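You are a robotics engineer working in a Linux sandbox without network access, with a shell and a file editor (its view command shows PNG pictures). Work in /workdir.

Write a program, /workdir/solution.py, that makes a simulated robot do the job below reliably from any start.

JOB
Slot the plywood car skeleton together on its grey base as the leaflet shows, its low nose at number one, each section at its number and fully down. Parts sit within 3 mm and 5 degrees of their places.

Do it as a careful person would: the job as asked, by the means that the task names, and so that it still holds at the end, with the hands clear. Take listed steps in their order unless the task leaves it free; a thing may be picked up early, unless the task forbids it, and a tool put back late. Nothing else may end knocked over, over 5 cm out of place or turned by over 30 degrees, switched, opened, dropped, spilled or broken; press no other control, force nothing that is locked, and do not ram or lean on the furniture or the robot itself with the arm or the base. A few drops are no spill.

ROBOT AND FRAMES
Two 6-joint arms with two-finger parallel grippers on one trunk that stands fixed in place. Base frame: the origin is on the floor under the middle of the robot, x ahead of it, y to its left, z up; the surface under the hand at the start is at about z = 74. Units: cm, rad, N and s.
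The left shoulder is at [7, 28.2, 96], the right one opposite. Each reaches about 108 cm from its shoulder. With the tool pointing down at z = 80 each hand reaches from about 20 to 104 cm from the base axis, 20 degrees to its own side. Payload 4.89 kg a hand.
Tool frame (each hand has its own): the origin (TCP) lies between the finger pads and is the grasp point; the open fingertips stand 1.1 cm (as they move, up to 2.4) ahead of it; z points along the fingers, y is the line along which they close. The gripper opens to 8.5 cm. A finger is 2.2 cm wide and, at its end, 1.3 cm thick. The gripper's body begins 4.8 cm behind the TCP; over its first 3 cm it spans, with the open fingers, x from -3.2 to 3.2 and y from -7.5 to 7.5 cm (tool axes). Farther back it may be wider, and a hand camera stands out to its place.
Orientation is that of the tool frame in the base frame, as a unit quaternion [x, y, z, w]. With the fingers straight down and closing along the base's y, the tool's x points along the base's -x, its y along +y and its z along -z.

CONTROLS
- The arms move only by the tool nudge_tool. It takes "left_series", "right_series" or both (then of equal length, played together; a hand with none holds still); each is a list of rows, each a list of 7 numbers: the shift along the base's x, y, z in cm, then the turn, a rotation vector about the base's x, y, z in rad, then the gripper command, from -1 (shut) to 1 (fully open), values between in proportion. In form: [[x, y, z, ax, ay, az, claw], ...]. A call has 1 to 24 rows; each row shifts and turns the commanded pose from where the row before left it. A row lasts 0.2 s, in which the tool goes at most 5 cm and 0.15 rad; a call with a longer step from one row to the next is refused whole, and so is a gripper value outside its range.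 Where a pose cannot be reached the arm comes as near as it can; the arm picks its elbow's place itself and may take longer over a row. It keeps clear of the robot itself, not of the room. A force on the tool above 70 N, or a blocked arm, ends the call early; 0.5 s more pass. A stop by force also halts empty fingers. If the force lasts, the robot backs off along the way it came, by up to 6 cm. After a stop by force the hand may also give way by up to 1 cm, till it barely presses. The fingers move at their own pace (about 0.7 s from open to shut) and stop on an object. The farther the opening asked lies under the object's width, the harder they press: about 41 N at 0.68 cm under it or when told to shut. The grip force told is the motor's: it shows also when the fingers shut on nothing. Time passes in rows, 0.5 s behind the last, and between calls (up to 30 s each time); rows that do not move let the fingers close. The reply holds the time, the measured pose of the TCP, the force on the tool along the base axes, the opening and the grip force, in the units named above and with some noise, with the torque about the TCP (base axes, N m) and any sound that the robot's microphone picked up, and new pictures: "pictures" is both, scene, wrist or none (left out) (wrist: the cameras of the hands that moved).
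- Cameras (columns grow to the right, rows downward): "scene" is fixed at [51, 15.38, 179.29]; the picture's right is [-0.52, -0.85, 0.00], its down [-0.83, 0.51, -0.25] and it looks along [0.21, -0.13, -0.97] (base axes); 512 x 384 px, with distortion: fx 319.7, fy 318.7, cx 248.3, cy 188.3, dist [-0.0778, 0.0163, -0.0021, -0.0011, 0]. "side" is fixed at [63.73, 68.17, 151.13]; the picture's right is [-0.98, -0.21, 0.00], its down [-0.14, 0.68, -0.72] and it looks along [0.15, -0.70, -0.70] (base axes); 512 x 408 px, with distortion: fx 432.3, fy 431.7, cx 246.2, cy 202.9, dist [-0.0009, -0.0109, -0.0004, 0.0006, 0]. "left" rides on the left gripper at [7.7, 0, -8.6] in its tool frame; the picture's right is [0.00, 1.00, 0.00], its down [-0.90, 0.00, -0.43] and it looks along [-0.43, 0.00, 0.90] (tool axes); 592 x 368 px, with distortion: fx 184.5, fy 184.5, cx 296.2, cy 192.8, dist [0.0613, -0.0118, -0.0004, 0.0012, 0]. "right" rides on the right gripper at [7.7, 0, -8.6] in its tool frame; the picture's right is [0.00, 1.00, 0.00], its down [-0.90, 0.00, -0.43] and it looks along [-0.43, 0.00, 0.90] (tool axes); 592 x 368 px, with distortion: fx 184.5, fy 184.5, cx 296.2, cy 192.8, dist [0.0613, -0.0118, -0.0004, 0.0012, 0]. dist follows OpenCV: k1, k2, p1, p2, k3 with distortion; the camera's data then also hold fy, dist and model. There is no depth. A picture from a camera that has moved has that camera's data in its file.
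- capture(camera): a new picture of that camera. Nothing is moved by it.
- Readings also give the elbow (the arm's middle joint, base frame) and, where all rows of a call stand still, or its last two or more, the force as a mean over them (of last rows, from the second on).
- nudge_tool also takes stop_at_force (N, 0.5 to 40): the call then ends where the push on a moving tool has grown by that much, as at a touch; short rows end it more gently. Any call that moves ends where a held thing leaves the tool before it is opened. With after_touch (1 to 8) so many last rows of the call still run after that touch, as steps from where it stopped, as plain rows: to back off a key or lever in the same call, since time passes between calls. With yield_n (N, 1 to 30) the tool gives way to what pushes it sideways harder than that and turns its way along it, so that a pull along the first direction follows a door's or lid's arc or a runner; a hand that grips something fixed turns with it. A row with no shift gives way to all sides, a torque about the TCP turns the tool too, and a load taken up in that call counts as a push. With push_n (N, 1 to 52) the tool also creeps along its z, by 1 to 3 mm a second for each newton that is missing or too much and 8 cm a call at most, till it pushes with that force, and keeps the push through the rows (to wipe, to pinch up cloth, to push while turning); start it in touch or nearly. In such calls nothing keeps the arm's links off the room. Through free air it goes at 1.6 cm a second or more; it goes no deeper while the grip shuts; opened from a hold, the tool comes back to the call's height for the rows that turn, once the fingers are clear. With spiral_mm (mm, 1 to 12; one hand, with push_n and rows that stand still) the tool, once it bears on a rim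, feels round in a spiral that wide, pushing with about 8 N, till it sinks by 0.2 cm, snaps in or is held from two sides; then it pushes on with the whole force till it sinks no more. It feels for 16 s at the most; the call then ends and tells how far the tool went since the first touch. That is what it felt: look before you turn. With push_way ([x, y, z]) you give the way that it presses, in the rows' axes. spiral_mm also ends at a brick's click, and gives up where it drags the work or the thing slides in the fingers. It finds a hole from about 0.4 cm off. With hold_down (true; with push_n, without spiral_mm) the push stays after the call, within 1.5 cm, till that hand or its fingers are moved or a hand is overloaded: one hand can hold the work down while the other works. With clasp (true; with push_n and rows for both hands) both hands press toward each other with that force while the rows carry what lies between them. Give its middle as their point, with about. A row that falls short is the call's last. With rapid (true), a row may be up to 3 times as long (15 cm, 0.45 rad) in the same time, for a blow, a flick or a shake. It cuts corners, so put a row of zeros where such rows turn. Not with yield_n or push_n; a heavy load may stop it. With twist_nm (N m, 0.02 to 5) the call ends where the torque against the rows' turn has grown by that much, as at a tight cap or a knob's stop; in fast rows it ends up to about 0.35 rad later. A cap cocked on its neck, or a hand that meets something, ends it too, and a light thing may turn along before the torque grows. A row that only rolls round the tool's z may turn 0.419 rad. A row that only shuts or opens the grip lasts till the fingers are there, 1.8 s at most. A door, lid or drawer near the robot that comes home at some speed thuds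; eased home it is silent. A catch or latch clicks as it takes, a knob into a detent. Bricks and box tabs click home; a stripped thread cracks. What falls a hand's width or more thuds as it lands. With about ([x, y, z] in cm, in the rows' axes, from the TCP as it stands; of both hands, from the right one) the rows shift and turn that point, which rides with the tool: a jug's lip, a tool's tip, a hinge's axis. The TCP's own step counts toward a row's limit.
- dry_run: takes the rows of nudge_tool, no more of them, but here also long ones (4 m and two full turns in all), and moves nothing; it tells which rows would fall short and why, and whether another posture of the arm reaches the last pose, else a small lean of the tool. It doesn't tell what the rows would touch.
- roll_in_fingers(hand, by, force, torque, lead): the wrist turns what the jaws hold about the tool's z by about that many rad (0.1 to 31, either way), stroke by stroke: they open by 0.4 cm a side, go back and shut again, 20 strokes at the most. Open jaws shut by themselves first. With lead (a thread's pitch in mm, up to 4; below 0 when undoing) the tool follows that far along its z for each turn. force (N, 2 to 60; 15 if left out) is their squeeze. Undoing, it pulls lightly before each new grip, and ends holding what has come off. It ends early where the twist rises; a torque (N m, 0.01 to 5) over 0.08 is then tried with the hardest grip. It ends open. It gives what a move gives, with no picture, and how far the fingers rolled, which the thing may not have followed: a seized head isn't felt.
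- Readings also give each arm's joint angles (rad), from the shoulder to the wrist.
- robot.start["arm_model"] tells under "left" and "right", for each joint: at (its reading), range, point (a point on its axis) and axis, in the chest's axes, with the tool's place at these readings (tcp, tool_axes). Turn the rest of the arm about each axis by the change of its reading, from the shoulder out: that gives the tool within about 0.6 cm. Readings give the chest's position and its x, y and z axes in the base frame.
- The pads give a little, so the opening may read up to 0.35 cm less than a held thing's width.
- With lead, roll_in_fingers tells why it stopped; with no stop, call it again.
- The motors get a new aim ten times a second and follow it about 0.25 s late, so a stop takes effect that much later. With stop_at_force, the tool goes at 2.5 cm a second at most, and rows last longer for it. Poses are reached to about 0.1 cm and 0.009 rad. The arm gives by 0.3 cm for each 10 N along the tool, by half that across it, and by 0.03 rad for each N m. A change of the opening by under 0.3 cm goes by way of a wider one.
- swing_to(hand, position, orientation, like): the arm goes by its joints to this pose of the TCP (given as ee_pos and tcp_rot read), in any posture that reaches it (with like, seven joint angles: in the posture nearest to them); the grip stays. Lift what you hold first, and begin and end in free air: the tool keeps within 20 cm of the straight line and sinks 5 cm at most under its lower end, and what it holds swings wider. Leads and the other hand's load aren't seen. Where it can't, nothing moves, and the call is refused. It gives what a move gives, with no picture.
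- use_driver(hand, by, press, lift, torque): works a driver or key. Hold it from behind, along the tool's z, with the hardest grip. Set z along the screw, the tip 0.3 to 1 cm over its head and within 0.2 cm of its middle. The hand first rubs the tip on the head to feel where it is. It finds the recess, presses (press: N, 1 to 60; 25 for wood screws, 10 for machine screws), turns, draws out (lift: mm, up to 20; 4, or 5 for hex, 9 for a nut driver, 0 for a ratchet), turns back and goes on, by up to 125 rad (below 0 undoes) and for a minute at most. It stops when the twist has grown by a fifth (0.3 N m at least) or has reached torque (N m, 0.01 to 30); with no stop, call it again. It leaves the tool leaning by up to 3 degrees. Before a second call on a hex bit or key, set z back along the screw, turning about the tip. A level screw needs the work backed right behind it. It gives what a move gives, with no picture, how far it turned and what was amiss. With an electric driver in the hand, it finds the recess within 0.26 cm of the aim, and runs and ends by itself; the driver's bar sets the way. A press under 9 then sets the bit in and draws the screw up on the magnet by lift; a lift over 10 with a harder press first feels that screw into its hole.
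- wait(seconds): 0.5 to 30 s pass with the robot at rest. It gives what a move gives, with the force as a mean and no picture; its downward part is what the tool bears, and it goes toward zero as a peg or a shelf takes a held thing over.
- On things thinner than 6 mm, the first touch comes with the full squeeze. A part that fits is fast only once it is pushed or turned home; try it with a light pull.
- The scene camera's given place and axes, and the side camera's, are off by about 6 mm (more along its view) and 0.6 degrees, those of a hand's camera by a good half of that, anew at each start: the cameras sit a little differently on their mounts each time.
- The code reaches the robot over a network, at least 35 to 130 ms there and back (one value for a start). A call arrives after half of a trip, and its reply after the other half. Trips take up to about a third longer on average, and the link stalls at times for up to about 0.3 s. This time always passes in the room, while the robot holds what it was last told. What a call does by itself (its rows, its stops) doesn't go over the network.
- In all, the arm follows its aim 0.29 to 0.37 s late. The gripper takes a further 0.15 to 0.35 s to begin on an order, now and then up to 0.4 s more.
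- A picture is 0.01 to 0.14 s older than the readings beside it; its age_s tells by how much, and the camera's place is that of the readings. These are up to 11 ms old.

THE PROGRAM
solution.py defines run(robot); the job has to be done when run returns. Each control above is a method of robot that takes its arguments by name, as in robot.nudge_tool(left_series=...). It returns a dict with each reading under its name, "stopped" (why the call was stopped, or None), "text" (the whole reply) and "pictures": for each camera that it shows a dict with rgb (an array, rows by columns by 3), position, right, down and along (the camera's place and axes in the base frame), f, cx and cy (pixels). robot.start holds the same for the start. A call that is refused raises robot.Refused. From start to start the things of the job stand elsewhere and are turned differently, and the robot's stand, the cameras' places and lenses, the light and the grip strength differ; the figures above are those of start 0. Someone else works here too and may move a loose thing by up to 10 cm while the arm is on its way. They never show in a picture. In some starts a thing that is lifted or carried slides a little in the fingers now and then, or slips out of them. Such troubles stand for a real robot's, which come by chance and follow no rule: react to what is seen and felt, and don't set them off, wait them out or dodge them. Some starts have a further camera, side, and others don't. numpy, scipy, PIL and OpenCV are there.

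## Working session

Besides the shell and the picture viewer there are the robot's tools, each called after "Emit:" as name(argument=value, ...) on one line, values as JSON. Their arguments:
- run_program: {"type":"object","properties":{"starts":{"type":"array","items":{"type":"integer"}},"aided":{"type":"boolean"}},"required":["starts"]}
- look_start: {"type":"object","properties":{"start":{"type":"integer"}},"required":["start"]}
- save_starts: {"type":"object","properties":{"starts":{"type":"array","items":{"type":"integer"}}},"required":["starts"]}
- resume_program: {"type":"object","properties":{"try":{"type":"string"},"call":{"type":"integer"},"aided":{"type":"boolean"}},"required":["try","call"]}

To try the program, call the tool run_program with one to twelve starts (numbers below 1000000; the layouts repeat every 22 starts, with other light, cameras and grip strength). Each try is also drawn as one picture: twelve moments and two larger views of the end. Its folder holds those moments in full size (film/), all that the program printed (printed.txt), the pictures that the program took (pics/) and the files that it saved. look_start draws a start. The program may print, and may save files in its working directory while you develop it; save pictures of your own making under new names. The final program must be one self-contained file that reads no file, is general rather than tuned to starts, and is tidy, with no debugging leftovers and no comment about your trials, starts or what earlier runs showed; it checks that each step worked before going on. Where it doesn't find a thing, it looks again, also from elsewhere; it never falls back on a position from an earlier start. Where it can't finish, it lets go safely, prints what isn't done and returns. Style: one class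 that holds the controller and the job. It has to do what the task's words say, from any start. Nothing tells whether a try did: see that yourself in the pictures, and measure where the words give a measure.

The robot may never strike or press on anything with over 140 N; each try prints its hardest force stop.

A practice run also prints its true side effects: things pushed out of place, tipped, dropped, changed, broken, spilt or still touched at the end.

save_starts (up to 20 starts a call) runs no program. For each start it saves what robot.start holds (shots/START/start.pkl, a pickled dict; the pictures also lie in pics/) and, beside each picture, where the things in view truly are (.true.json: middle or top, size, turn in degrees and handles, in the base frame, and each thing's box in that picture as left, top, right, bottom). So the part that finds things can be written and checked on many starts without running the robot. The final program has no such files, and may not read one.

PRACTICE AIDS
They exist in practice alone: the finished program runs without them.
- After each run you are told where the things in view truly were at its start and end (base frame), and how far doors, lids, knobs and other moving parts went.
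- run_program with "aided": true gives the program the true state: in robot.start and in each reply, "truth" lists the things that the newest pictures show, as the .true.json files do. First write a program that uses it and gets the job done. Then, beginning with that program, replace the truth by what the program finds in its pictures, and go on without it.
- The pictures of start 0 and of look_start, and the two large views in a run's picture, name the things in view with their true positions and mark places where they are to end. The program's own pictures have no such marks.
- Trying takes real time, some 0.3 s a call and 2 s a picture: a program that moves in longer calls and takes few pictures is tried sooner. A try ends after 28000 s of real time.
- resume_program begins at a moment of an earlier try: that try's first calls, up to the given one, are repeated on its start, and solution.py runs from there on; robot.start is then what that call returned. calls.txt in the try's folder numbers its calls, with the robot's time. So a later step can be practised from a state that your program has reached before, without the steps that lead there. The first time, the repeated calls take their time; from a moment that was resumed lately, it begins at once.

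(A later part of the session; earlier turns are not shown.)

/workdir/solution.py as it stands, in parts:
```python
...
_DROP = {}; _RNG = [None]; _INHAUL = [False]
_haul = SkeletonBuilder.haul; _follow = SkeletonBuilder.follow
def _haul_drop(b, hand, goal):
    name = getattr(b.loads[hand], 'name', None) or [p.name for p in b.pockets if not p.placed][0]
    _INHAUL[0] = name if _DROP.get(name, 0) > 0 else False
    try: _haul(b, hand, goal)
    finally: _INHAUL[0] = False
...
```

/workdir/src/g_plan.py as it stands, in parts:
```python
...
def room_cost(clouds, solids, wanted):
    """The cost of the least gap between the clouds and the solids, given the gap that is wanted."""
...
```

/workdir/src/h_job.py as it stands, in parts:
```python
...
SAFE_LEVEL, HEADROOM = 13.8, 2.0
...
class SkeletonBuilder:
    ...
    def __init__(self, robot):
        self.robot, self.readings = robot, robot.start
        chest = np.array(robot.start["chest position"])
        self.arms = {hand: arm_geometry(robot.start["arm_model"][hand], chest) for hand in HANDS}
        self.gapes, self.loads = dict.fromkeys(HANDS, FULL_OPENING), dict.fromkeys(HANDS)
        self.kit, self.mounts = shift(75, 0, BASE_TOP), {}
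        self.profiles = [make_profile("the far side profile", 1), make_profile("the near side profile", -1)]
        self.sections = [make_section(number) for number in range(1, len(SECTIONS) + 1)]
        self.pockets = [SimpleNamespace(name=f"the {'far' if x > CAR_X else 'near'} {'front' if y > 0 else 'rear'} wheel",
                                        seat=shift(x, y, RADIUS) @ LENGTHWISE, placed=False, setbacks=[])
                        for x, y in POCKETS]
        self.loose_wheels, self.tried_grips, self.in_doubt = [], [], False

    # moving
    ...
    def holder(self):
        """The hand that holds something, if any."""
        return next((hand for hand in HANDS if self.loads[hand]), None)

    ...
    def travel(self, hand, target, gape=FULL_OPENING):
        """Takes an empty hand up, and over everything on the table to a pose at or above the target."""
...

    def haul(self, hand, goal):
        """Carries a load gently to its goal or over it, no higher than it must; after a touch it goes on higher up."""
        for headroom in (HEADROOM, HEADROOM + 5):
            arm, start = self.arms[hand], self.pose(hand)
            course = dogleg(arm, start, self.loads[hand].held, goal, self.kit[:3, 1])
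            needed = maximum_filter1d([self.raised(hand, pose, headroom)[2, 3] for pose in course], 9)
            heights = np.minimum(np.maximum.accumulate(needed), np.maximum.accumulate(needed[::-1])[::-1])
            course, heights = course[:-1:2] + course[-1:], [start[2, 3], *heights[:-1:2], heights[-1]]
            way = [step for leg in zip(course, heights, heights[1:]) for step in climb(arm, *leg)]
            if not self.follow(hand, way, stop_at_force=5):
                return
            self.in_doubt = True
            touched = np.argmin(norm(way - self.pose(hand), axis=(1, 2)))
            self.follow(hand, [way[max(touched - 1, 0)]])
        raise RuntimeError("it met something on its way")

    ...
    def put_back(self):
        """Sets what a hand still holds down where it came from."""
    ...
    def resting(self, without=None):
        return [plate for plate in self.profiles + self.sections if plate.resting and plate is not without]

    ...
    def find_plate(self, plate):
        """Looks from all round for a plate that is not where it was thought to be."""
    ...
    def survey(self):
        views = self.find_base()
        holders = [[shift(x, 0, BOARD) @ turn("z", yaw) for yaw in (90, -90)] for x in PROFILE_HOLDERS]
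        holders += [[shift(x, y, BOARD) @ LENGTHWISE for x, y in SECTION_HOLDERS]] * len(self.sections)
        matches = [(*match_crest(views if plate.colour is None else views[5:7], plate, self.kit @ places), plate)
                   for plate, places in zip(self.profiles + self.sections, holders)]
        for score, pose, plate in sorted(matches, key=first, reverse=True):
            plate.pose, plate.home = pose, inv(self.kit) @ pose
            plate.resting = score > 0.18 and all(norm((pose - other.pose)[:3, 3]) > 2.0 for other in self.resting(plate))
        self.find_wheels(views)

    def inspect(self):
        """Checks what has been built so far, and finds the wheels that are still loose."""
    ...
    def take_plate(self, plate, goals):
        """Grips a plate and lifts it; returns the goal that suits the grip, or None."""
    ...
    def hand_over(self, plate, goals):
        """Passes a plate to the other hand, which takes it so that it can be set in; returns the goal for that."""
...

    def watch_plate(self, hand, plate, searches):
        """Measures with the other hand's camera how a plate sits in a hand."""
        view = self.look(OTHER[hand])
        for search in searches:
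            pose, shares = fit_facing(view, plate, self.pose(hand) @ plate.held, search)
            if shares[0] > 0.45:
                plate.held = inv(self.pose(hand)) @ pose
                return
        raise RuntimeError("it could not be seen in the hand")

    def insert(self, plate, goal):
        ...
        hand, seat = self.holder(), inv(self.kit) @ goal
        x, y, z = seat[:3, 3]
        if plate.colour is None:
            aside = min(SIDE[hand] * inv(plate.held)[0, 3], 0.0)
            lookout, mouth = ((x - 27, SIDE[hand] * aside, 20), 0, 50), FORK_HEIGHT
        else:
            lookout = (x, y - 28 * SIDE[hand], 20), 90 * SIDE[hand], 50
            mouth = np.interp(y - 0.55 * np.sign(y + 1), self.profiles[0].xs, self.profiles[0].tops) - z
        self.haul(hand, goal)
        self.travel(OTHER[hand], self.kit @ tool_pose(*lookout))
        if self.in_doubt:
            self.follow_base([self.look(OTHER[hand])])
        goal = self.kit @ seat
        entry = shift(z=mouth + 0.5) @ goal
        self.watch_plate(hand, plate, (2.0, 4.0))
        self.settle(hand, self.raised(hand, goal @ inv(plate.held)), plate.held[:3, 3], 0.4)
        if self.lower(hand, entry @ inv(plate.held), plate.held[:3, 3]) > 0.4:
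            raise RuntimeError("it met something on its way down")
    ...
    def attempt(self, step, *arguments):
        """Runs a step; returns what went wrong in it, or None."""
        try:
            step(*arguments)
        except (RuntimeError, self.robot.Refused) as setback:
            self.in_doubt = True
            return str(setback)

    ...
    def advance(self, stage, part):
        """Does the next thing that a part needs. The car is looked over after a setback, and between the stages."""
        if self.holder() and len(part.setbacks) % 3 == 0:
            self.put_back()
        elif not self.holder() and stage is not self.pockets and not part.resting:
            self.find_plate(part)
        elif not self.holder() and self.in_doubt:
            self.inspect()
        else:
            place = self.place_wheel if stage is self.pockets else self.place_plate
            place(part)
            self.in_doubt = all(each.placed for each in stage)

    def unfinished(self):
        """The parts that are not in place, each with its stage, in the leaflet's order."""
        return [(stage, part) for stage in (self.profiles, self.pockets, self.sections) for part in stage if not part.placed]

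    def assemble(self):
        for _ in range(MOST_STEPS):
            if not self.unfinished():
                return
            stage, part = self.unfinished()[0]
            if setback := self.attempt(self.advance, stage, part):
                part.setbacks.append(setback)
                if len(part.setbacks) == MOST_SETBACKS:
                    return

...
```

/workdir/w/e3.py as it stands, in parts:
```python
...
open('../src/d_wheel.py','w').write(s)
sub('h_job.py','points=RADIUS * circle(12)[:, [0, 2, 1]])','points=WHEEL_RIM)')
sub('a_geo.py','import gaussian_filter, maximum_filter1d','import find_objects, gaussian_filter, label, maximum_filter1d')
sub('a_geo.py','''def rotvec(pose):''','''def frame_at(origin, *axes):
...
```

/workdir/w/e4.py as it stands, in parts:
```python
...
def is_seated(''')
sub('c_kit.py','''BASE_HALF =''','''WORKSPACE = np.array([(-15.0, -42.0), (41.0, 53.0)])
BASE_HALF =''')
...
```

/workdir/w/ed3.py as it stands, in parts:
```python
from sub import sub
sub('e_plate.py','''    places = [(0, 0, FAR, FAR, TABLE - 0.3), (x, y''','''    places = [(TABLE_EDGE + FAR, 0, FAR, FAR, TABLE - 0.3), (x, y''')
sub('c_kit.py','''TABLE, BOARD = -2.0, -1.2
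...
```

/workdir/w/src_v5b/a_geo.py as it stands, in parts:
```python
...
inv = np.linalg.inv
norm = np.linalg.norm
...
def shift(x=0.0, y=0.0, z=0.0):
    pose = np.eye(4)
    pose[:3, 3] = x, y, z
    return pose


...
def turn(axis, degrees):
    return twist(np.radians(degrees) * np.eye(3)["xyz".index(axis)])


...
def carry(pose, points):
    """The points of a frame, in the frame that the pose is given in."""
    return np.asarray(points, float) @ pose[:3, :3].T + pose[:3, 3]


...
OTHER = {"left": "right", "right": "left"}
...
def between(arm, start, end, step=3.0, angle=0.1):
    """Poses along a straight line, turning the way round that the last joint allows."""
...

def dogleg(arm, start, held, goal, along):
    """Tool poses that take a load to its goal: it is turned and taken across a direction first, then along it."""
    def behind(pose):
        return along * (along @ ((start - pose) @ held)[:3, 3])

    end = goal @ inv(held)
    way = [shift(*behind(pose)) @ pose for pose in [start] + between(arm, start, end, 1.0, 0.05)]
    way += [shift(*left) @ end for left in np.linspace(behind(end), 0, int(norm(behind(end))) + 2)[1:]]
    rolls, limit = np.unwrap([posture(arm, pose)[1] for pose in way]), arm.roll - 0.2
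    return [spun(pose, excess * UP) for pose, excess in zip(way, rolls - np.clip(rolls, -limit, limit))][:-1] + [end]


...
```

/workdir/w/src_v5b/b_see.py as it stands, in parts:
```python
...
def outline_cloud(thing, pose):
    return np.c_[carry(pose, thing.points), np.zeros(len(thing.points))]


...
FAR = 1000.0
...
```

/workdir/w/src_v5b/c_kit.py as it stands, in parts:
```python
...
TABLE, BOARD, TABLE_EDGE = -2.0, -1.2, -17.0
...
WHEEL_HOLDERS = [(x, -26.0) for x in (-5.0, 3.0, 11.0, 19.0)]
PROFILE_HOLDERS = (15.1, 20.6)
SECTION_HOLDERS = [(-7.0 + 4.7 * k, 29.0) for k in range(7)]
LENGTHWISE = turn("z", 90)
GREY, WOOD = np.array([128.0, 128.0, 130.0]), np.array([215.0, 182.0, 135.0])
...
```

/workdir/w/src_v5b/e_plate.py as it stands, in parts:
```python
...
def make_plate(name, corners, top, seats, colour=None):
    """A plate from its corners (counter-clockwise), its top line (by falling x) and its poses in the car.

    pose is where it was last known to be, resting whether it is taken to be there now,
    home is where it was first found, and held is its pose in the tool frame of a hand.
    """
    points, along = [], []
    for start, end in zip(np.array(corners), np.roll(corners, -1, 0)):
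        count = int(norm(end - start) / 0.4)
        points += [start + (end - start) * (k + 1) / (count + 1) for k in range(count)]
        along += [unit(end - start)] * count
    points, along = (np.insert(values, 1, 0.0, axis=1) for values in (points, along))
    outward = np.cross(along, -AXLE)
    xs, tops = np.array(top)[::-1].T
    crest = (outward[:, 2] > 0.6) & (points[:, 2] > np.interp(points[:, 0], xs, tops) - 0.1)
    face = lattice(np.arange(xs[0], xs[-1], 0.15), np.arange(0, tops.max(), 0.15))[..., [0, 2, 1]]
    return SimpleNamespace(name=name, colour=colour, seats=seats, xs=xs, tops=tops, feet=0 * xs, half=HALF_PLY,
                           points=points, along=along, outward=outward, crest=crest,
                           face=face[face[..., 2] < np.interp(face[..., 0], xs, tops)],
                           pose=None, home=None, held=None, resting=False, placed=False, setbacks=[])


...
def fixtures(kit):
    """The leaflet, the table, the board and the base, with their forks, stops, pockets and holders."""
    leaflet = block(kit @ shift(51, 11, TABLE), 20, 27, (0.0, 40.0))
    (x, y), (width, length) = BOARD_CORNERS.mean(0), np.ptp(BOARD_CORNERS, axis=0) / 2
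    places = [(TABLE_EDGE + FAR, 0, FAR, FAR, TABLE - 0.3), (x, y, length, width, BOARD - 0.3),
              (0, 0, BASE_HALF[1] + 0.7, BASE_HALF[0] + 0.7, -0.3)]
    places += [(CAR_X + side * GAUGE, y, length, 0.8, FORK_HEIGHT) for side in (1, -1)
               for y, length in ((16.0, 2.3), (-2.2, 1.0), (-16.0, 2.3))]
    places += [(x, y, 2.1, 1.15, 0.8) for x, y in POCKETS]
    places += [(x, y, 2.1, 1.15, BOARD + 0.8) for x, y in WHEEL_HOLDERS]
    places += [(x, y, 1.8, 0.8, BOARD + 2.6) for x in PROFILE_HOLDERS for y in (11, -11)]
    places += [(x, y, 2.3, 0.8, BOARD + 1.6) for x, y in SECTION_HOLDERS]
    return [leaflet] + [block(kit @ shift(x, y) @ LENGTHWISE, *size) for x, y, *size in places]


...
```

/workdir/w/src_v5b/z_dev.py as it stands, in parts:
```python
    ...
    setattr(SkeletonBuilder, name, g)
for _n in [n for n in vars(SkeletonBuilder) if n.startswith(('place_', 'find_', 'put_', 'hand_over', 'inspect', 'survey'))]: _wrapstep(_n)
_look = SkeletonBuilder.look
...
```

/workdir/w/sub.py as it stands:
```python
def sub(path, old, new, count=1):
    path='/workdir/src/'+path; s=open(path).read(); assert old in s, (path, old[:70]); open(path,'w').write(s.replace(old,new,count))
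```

```bash
cd /workdir/w; python3 - <<'E'
from sub import sub
sub('a_geo.py','''def dogleg(arm, start, held, goal, along):
    """Tool poses that take a load to its goal: it is turned and taken across a direction first, then along it."""
    def behind(pose):
        return along * (along @ ((start - pose) @ held)[:3, 3])

    end = goal @ inv(held)
    way = [shift(*behind(pose)) @ pose for pose in [start] + between(arm, start, end, 1.0, 0.05)]
    way += [shift(*left) @ end for left in np.linspace(behind(end), 0, int(norm(behind(end))) + 2)[1:]]
''','''def dogleg(arm, start, held, goal, along, sidestep):
    """Tool poses that take a load to its goal: it is turned and taken across a direction first, then along it.

    As it begins to turn, it moves against that direction by the sidestep.
    """
    end, way = goal @ inv(held), []
    for count, pose in enumerate([start] + between(arm, start, end, 1.0, 0.05)):
        behind = along * (along @ ((start - pose) @ held)[:3, 3] - min(count, sidestep))
        way.append(shift(*behind) @ pose)
    way += [shift(*left) @ end for left in np.linspace(behind, 0, int(norm(behind)) + 2)[1:]]
''')
sub('h_job.py','''    def haul(self, hand, goal):
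        """Carries a load gently to its goal or over it, no higher than it must; after a touch it goes on higher up."""
        for headroom in (HEADROOM, HEADROOM + 5):
            arm, start = self.arms[hand], self.pose(hand)
            course = dogleg(arm, start, self.loads[hand].held, goal, self.kit[:3, 1])
''','''    def haul(self, hand, goal, least=HEADROOM):
        """Carries a load gently to its goal or over it, no higher than it must; after a touch it goes on higher up."""
        for headroom in (least, least + 5):
            arm, start, held = self.arms[hand], self.pose(hand), self.loads[hand].held
            here, there = (inv(self.kit) @ (start @ held, goal))[:, 1, 3]
            course = dogleg(arm, start, held, goal, self.kit[:3, 1], max(here - max(there, RACK_FRONT), 0))
''')
sub('h_job.py','''        self.haul(hand, goal)
        self.travel(OTHER[hand], self.kit''','''        self.haul(hand, goal, HEADROOM + 2 * bool(plate.setbacks))
        self.travel(OTHER[hand], self.kit''')
sub('c_kit.py','''PROFILE_HOLDERS = (15.1, 20.6)
SECTION_HOLDERS = [(-7.0 + 4.7 * k, 29.0) for k in range(7)]
''','''PROFILE_LINES = (15.1, 20.6)
PROFILE_HOLDERS = list(product(PROFILE_LINES, (11.0, -11.0)))
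SECTION_HOLDERS = [(-7.0 + 4.7 * k, 29.0) for k in range(7)]
RACK_FRONT = 21.0
''')
sub('e_plate.py','for x in PROFILE_HOLDERS for y in (11, -11)]','for x, y in PROFILE_HOLDERS]')
sub('h_job.py','for yaw in (90, -90)] for x in PROFILE_HOLDERS]','for yaw in (90, -90)] for x in PROFILE_LINES]')
sub('e_plate.py','''    home is where it was first found, and held is its pose in the tool frame of a hand.
''','''    home is where it last stood in a holder, and held is its pose in the tool frame of a hand.
''')
sub('e_plate.py','resting=False, placed=False, setbacks=[])','resting=False, placed=False, moved=False, setbacks=[])')
sub('h_job.py','''    def watch_plate(self''','''    def clear_way(self, plate):
        """Moves the waiting section that is nearest to a plate into one of the side profiles' empty holders."""
        rim, self.stuck = carry(plate.pose, plate.points), False
        distance, section = min([(cdist(rim, carry(each.pose, each.points)).min(), each) for each in self.sections
                                 if not (each.placed or each.moved or each is plate)], key=first, default=(FAR, None))
        if distance < 7:
            section.moved, section.resting = True, False
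            self.find_plate(section)
            spares = [self.kit @ shift(x, y, BOARD) @ turn("z", yaw) for x, y in PROFILE_HOLDERS for yaw in (90, -90)]
            spares = [spare for spare in spares if room_cost([outline_cloud(section, spare)], self.resting(), 0.5) == 0]
            goal = self.take_plate(section, spares)
            section.origin = self.hand_over(section, spares) if goal is None else goal
            section.home = inv(self.kit) @ section.origin
            self.put_back()
            section.pose, section.resting, plate.resting = section.origin, True, False

    def watch_plate(self''')
sub('h_job.py','''        self.loose_wheels, self.tried_grips, self.in_doubt = [], [], False
''','''        self.loose_wheels, self.tried_grips, self.in_doubt, self.stuck = [], [], False, False
''')
sub('h_job.py','''        if self.holder() and len(part.setbacks) % 3 == 0:
            self.put_back()
        elif not self.holder() and stage is not self.pockets and not part.resting:
            self.find_plate(part)
        elif not self.holder() and self.in_doubt:
            self.inspect()
        else:
''','''        load = self.loads.get(self.holder())
        if load and (len(part.setbacks) % 3 == 0 or stage is self.sections and load is not part):
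            self.put_back()
        elif not load and stage is not self.pockets and not part.resting:
            self.find_plate(part)
        elif not load and self.in_doubt:
            self.inspect()
        elif not load and self.stuck and stage is self.sections:
            self.clear_way(part)
        else:
''')
sub('h_job.py','''            self.in_doubt = all(each.placed for each in stage)
''','''            self.in_doubt, self.stuck = all(each.placed for each in stage), False
''')
sub('h_job.py','''                part.setbacks.append(setback)
''','''                self.stuck = setback in part.setbacks
                part.setbacks.append(setback)
''')
sub('h_job.py','except (RuntimeError, self.robot.Refused) as setback:','except (RuntimeError, np.linalg.LinAlgError, self.robot.Refused) as setback:')
sub('z_dev.py',"'hand_over', 'inspect', 'survey'","'hand_over', 'inspect', 'survey', 'clear_'")
E
cd ..; python3 - <<'E'
p='src/zz_drops.txt'; s=open(p).read()
s=s.replace('def _haul_drop(b, hand, goal):','def _haul_drop(b, hand, goal, *a):').replace('try: _haul(b, hand, goal)','try: _haul(b, hand, goal, *a)')
s=s.replace("_INHAUL[0] = name if _DROP.get(name, 0) > 0 else False","_INHAUL[0] = name if _DROP.get(name, 0) > 0 and name == b.unfinished()[0][1].name else False")
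s=s.replace("len(x[1].setbacks) < 6 or x[0] is s.profiles","len(x[1].setbacks) < 8 or x[0] is s.profiles or (s.holder() and (x[0] is s.pockets or s.loads[s.holder()] is x[1]))")
s=s.replace("    _bld(b)","    globals()['MOST_STEPS'] = 200\n    _bld(b)")
open(p,'w').write(s)
E
sed -n 1,56p src/b_see.py; ./mkdrop.sh C 12
```

```text
def gripper_boxes(opening):
    """The hand as boxes in the tool frame, each as two opposite corners; the first ten are the fingers."""
    tip, pad = fingertips(opening), opening / 2
    knuckle = np.interp(opening, (2.0, 5.0), (-0.3, -2.2))
    finger = [((-1.1, pad, tip - 3.8), (1.1, pad + 0.7, tip)),
              ((-1.1, pad + 0.7, tip - 3.8), (1.1, pad + 1.3, tip - 0.6)),
              ((-1.5, pad + 0.7, -4.8), (1.5, pad + 3.65, knuckle)),
              ((-2.0, pad + 0.7, -4.8), (2.0, pad + 3.65, knuckle - 1.5)),
              ((-2.0, 5.7, -7.7), (2.0, 7.5, -3.6))]
    body = [((-2.0, -5.7, -7.7), (2.0, 5.7, -4.8)), ((-5.0, -1.5, -13.0), (-2.7, 1.5, -7.2)),
            ((-4.2, -4.5, -17.0), (4.2, 4.5, -7.7)), ((5.4, -2.6, -12.0), (10.2, 2.6, -7.0)),
            ((-5.5, -5.5, -29.0), (5.5, 5.5, -17.0))]
    return np.concatenate([finger, np.multiply(finger, (1, -1, 1)), body])


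@lru_cache
def gripper_points(opening):
    """Points that outline the hand, and the extra room that each should have."""
    points, room = [], []
    for index, box in enumerate(gripper_boxes(opening)):
        spacing, sides, extra = (0.45, 2, 0.0) if index < 10 else (1.6, 1, 0.5)
        grid = np.array(list(product(*(np.linspace(a, b, int(abs(b - a) / spacing) + 2) for a, b in box.T))))
        points.append(grid[np.isclose(grid[:, None], box).any(1).sum(1) >= sides])
        room += [extra] * len(points[-1])
    return np.concatenate(points), np.array(room)


def hand_cloud(pose, opening):
    """The hand at a pose as a cloud of balls: rows of a centre and a radius."""
    points, room = gripper_points(round(opening, 1))
    return np.c_[carry(pose, points), room]


def arm_cloud(arm, pose, opening):
    """The hand with its wrist and half of its forearm, as a cloud of balls."""
    outer, middle, inner = posture(arm, pose)[2]
    bulge = np.sqrt(max(arm.length ** 2 - inner @ inner, 0.0)) * unit(np.cross(np.cross(inner, UP), inner))
    links = np.linspace([outer, middle, inner], [middle, inner, (3 * inner + bulge) / 4], 5).reshape(-1, 3)
    return np.r_[hand_cloud(pose, opening), np.c_[arm.shoulder + links, np.full(len(links), ARM_RADIUS)]]


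def outline_cloud(thing, pose):
    return np.c_[carry(pose, thing.points), np.zeros(len(thing.points))]


def within_reach(arm, pose):
    """The pose, drawn toward the shoulder as far as the arm's reach demands."""
    inward = unit((arm.shoulder - pose[:3, 3]) * (1, 1, 0))
    drawn = (shift(*way * inward) @ pose for way in np.arange(0, 30, 0.1))
    return next((near for near in drawn if norm(posture(arm, near)[2][-1]) <= arm.length - 0.1), pose)


# ------------------------------------------------------------------ pictures

1919 solution.py
```

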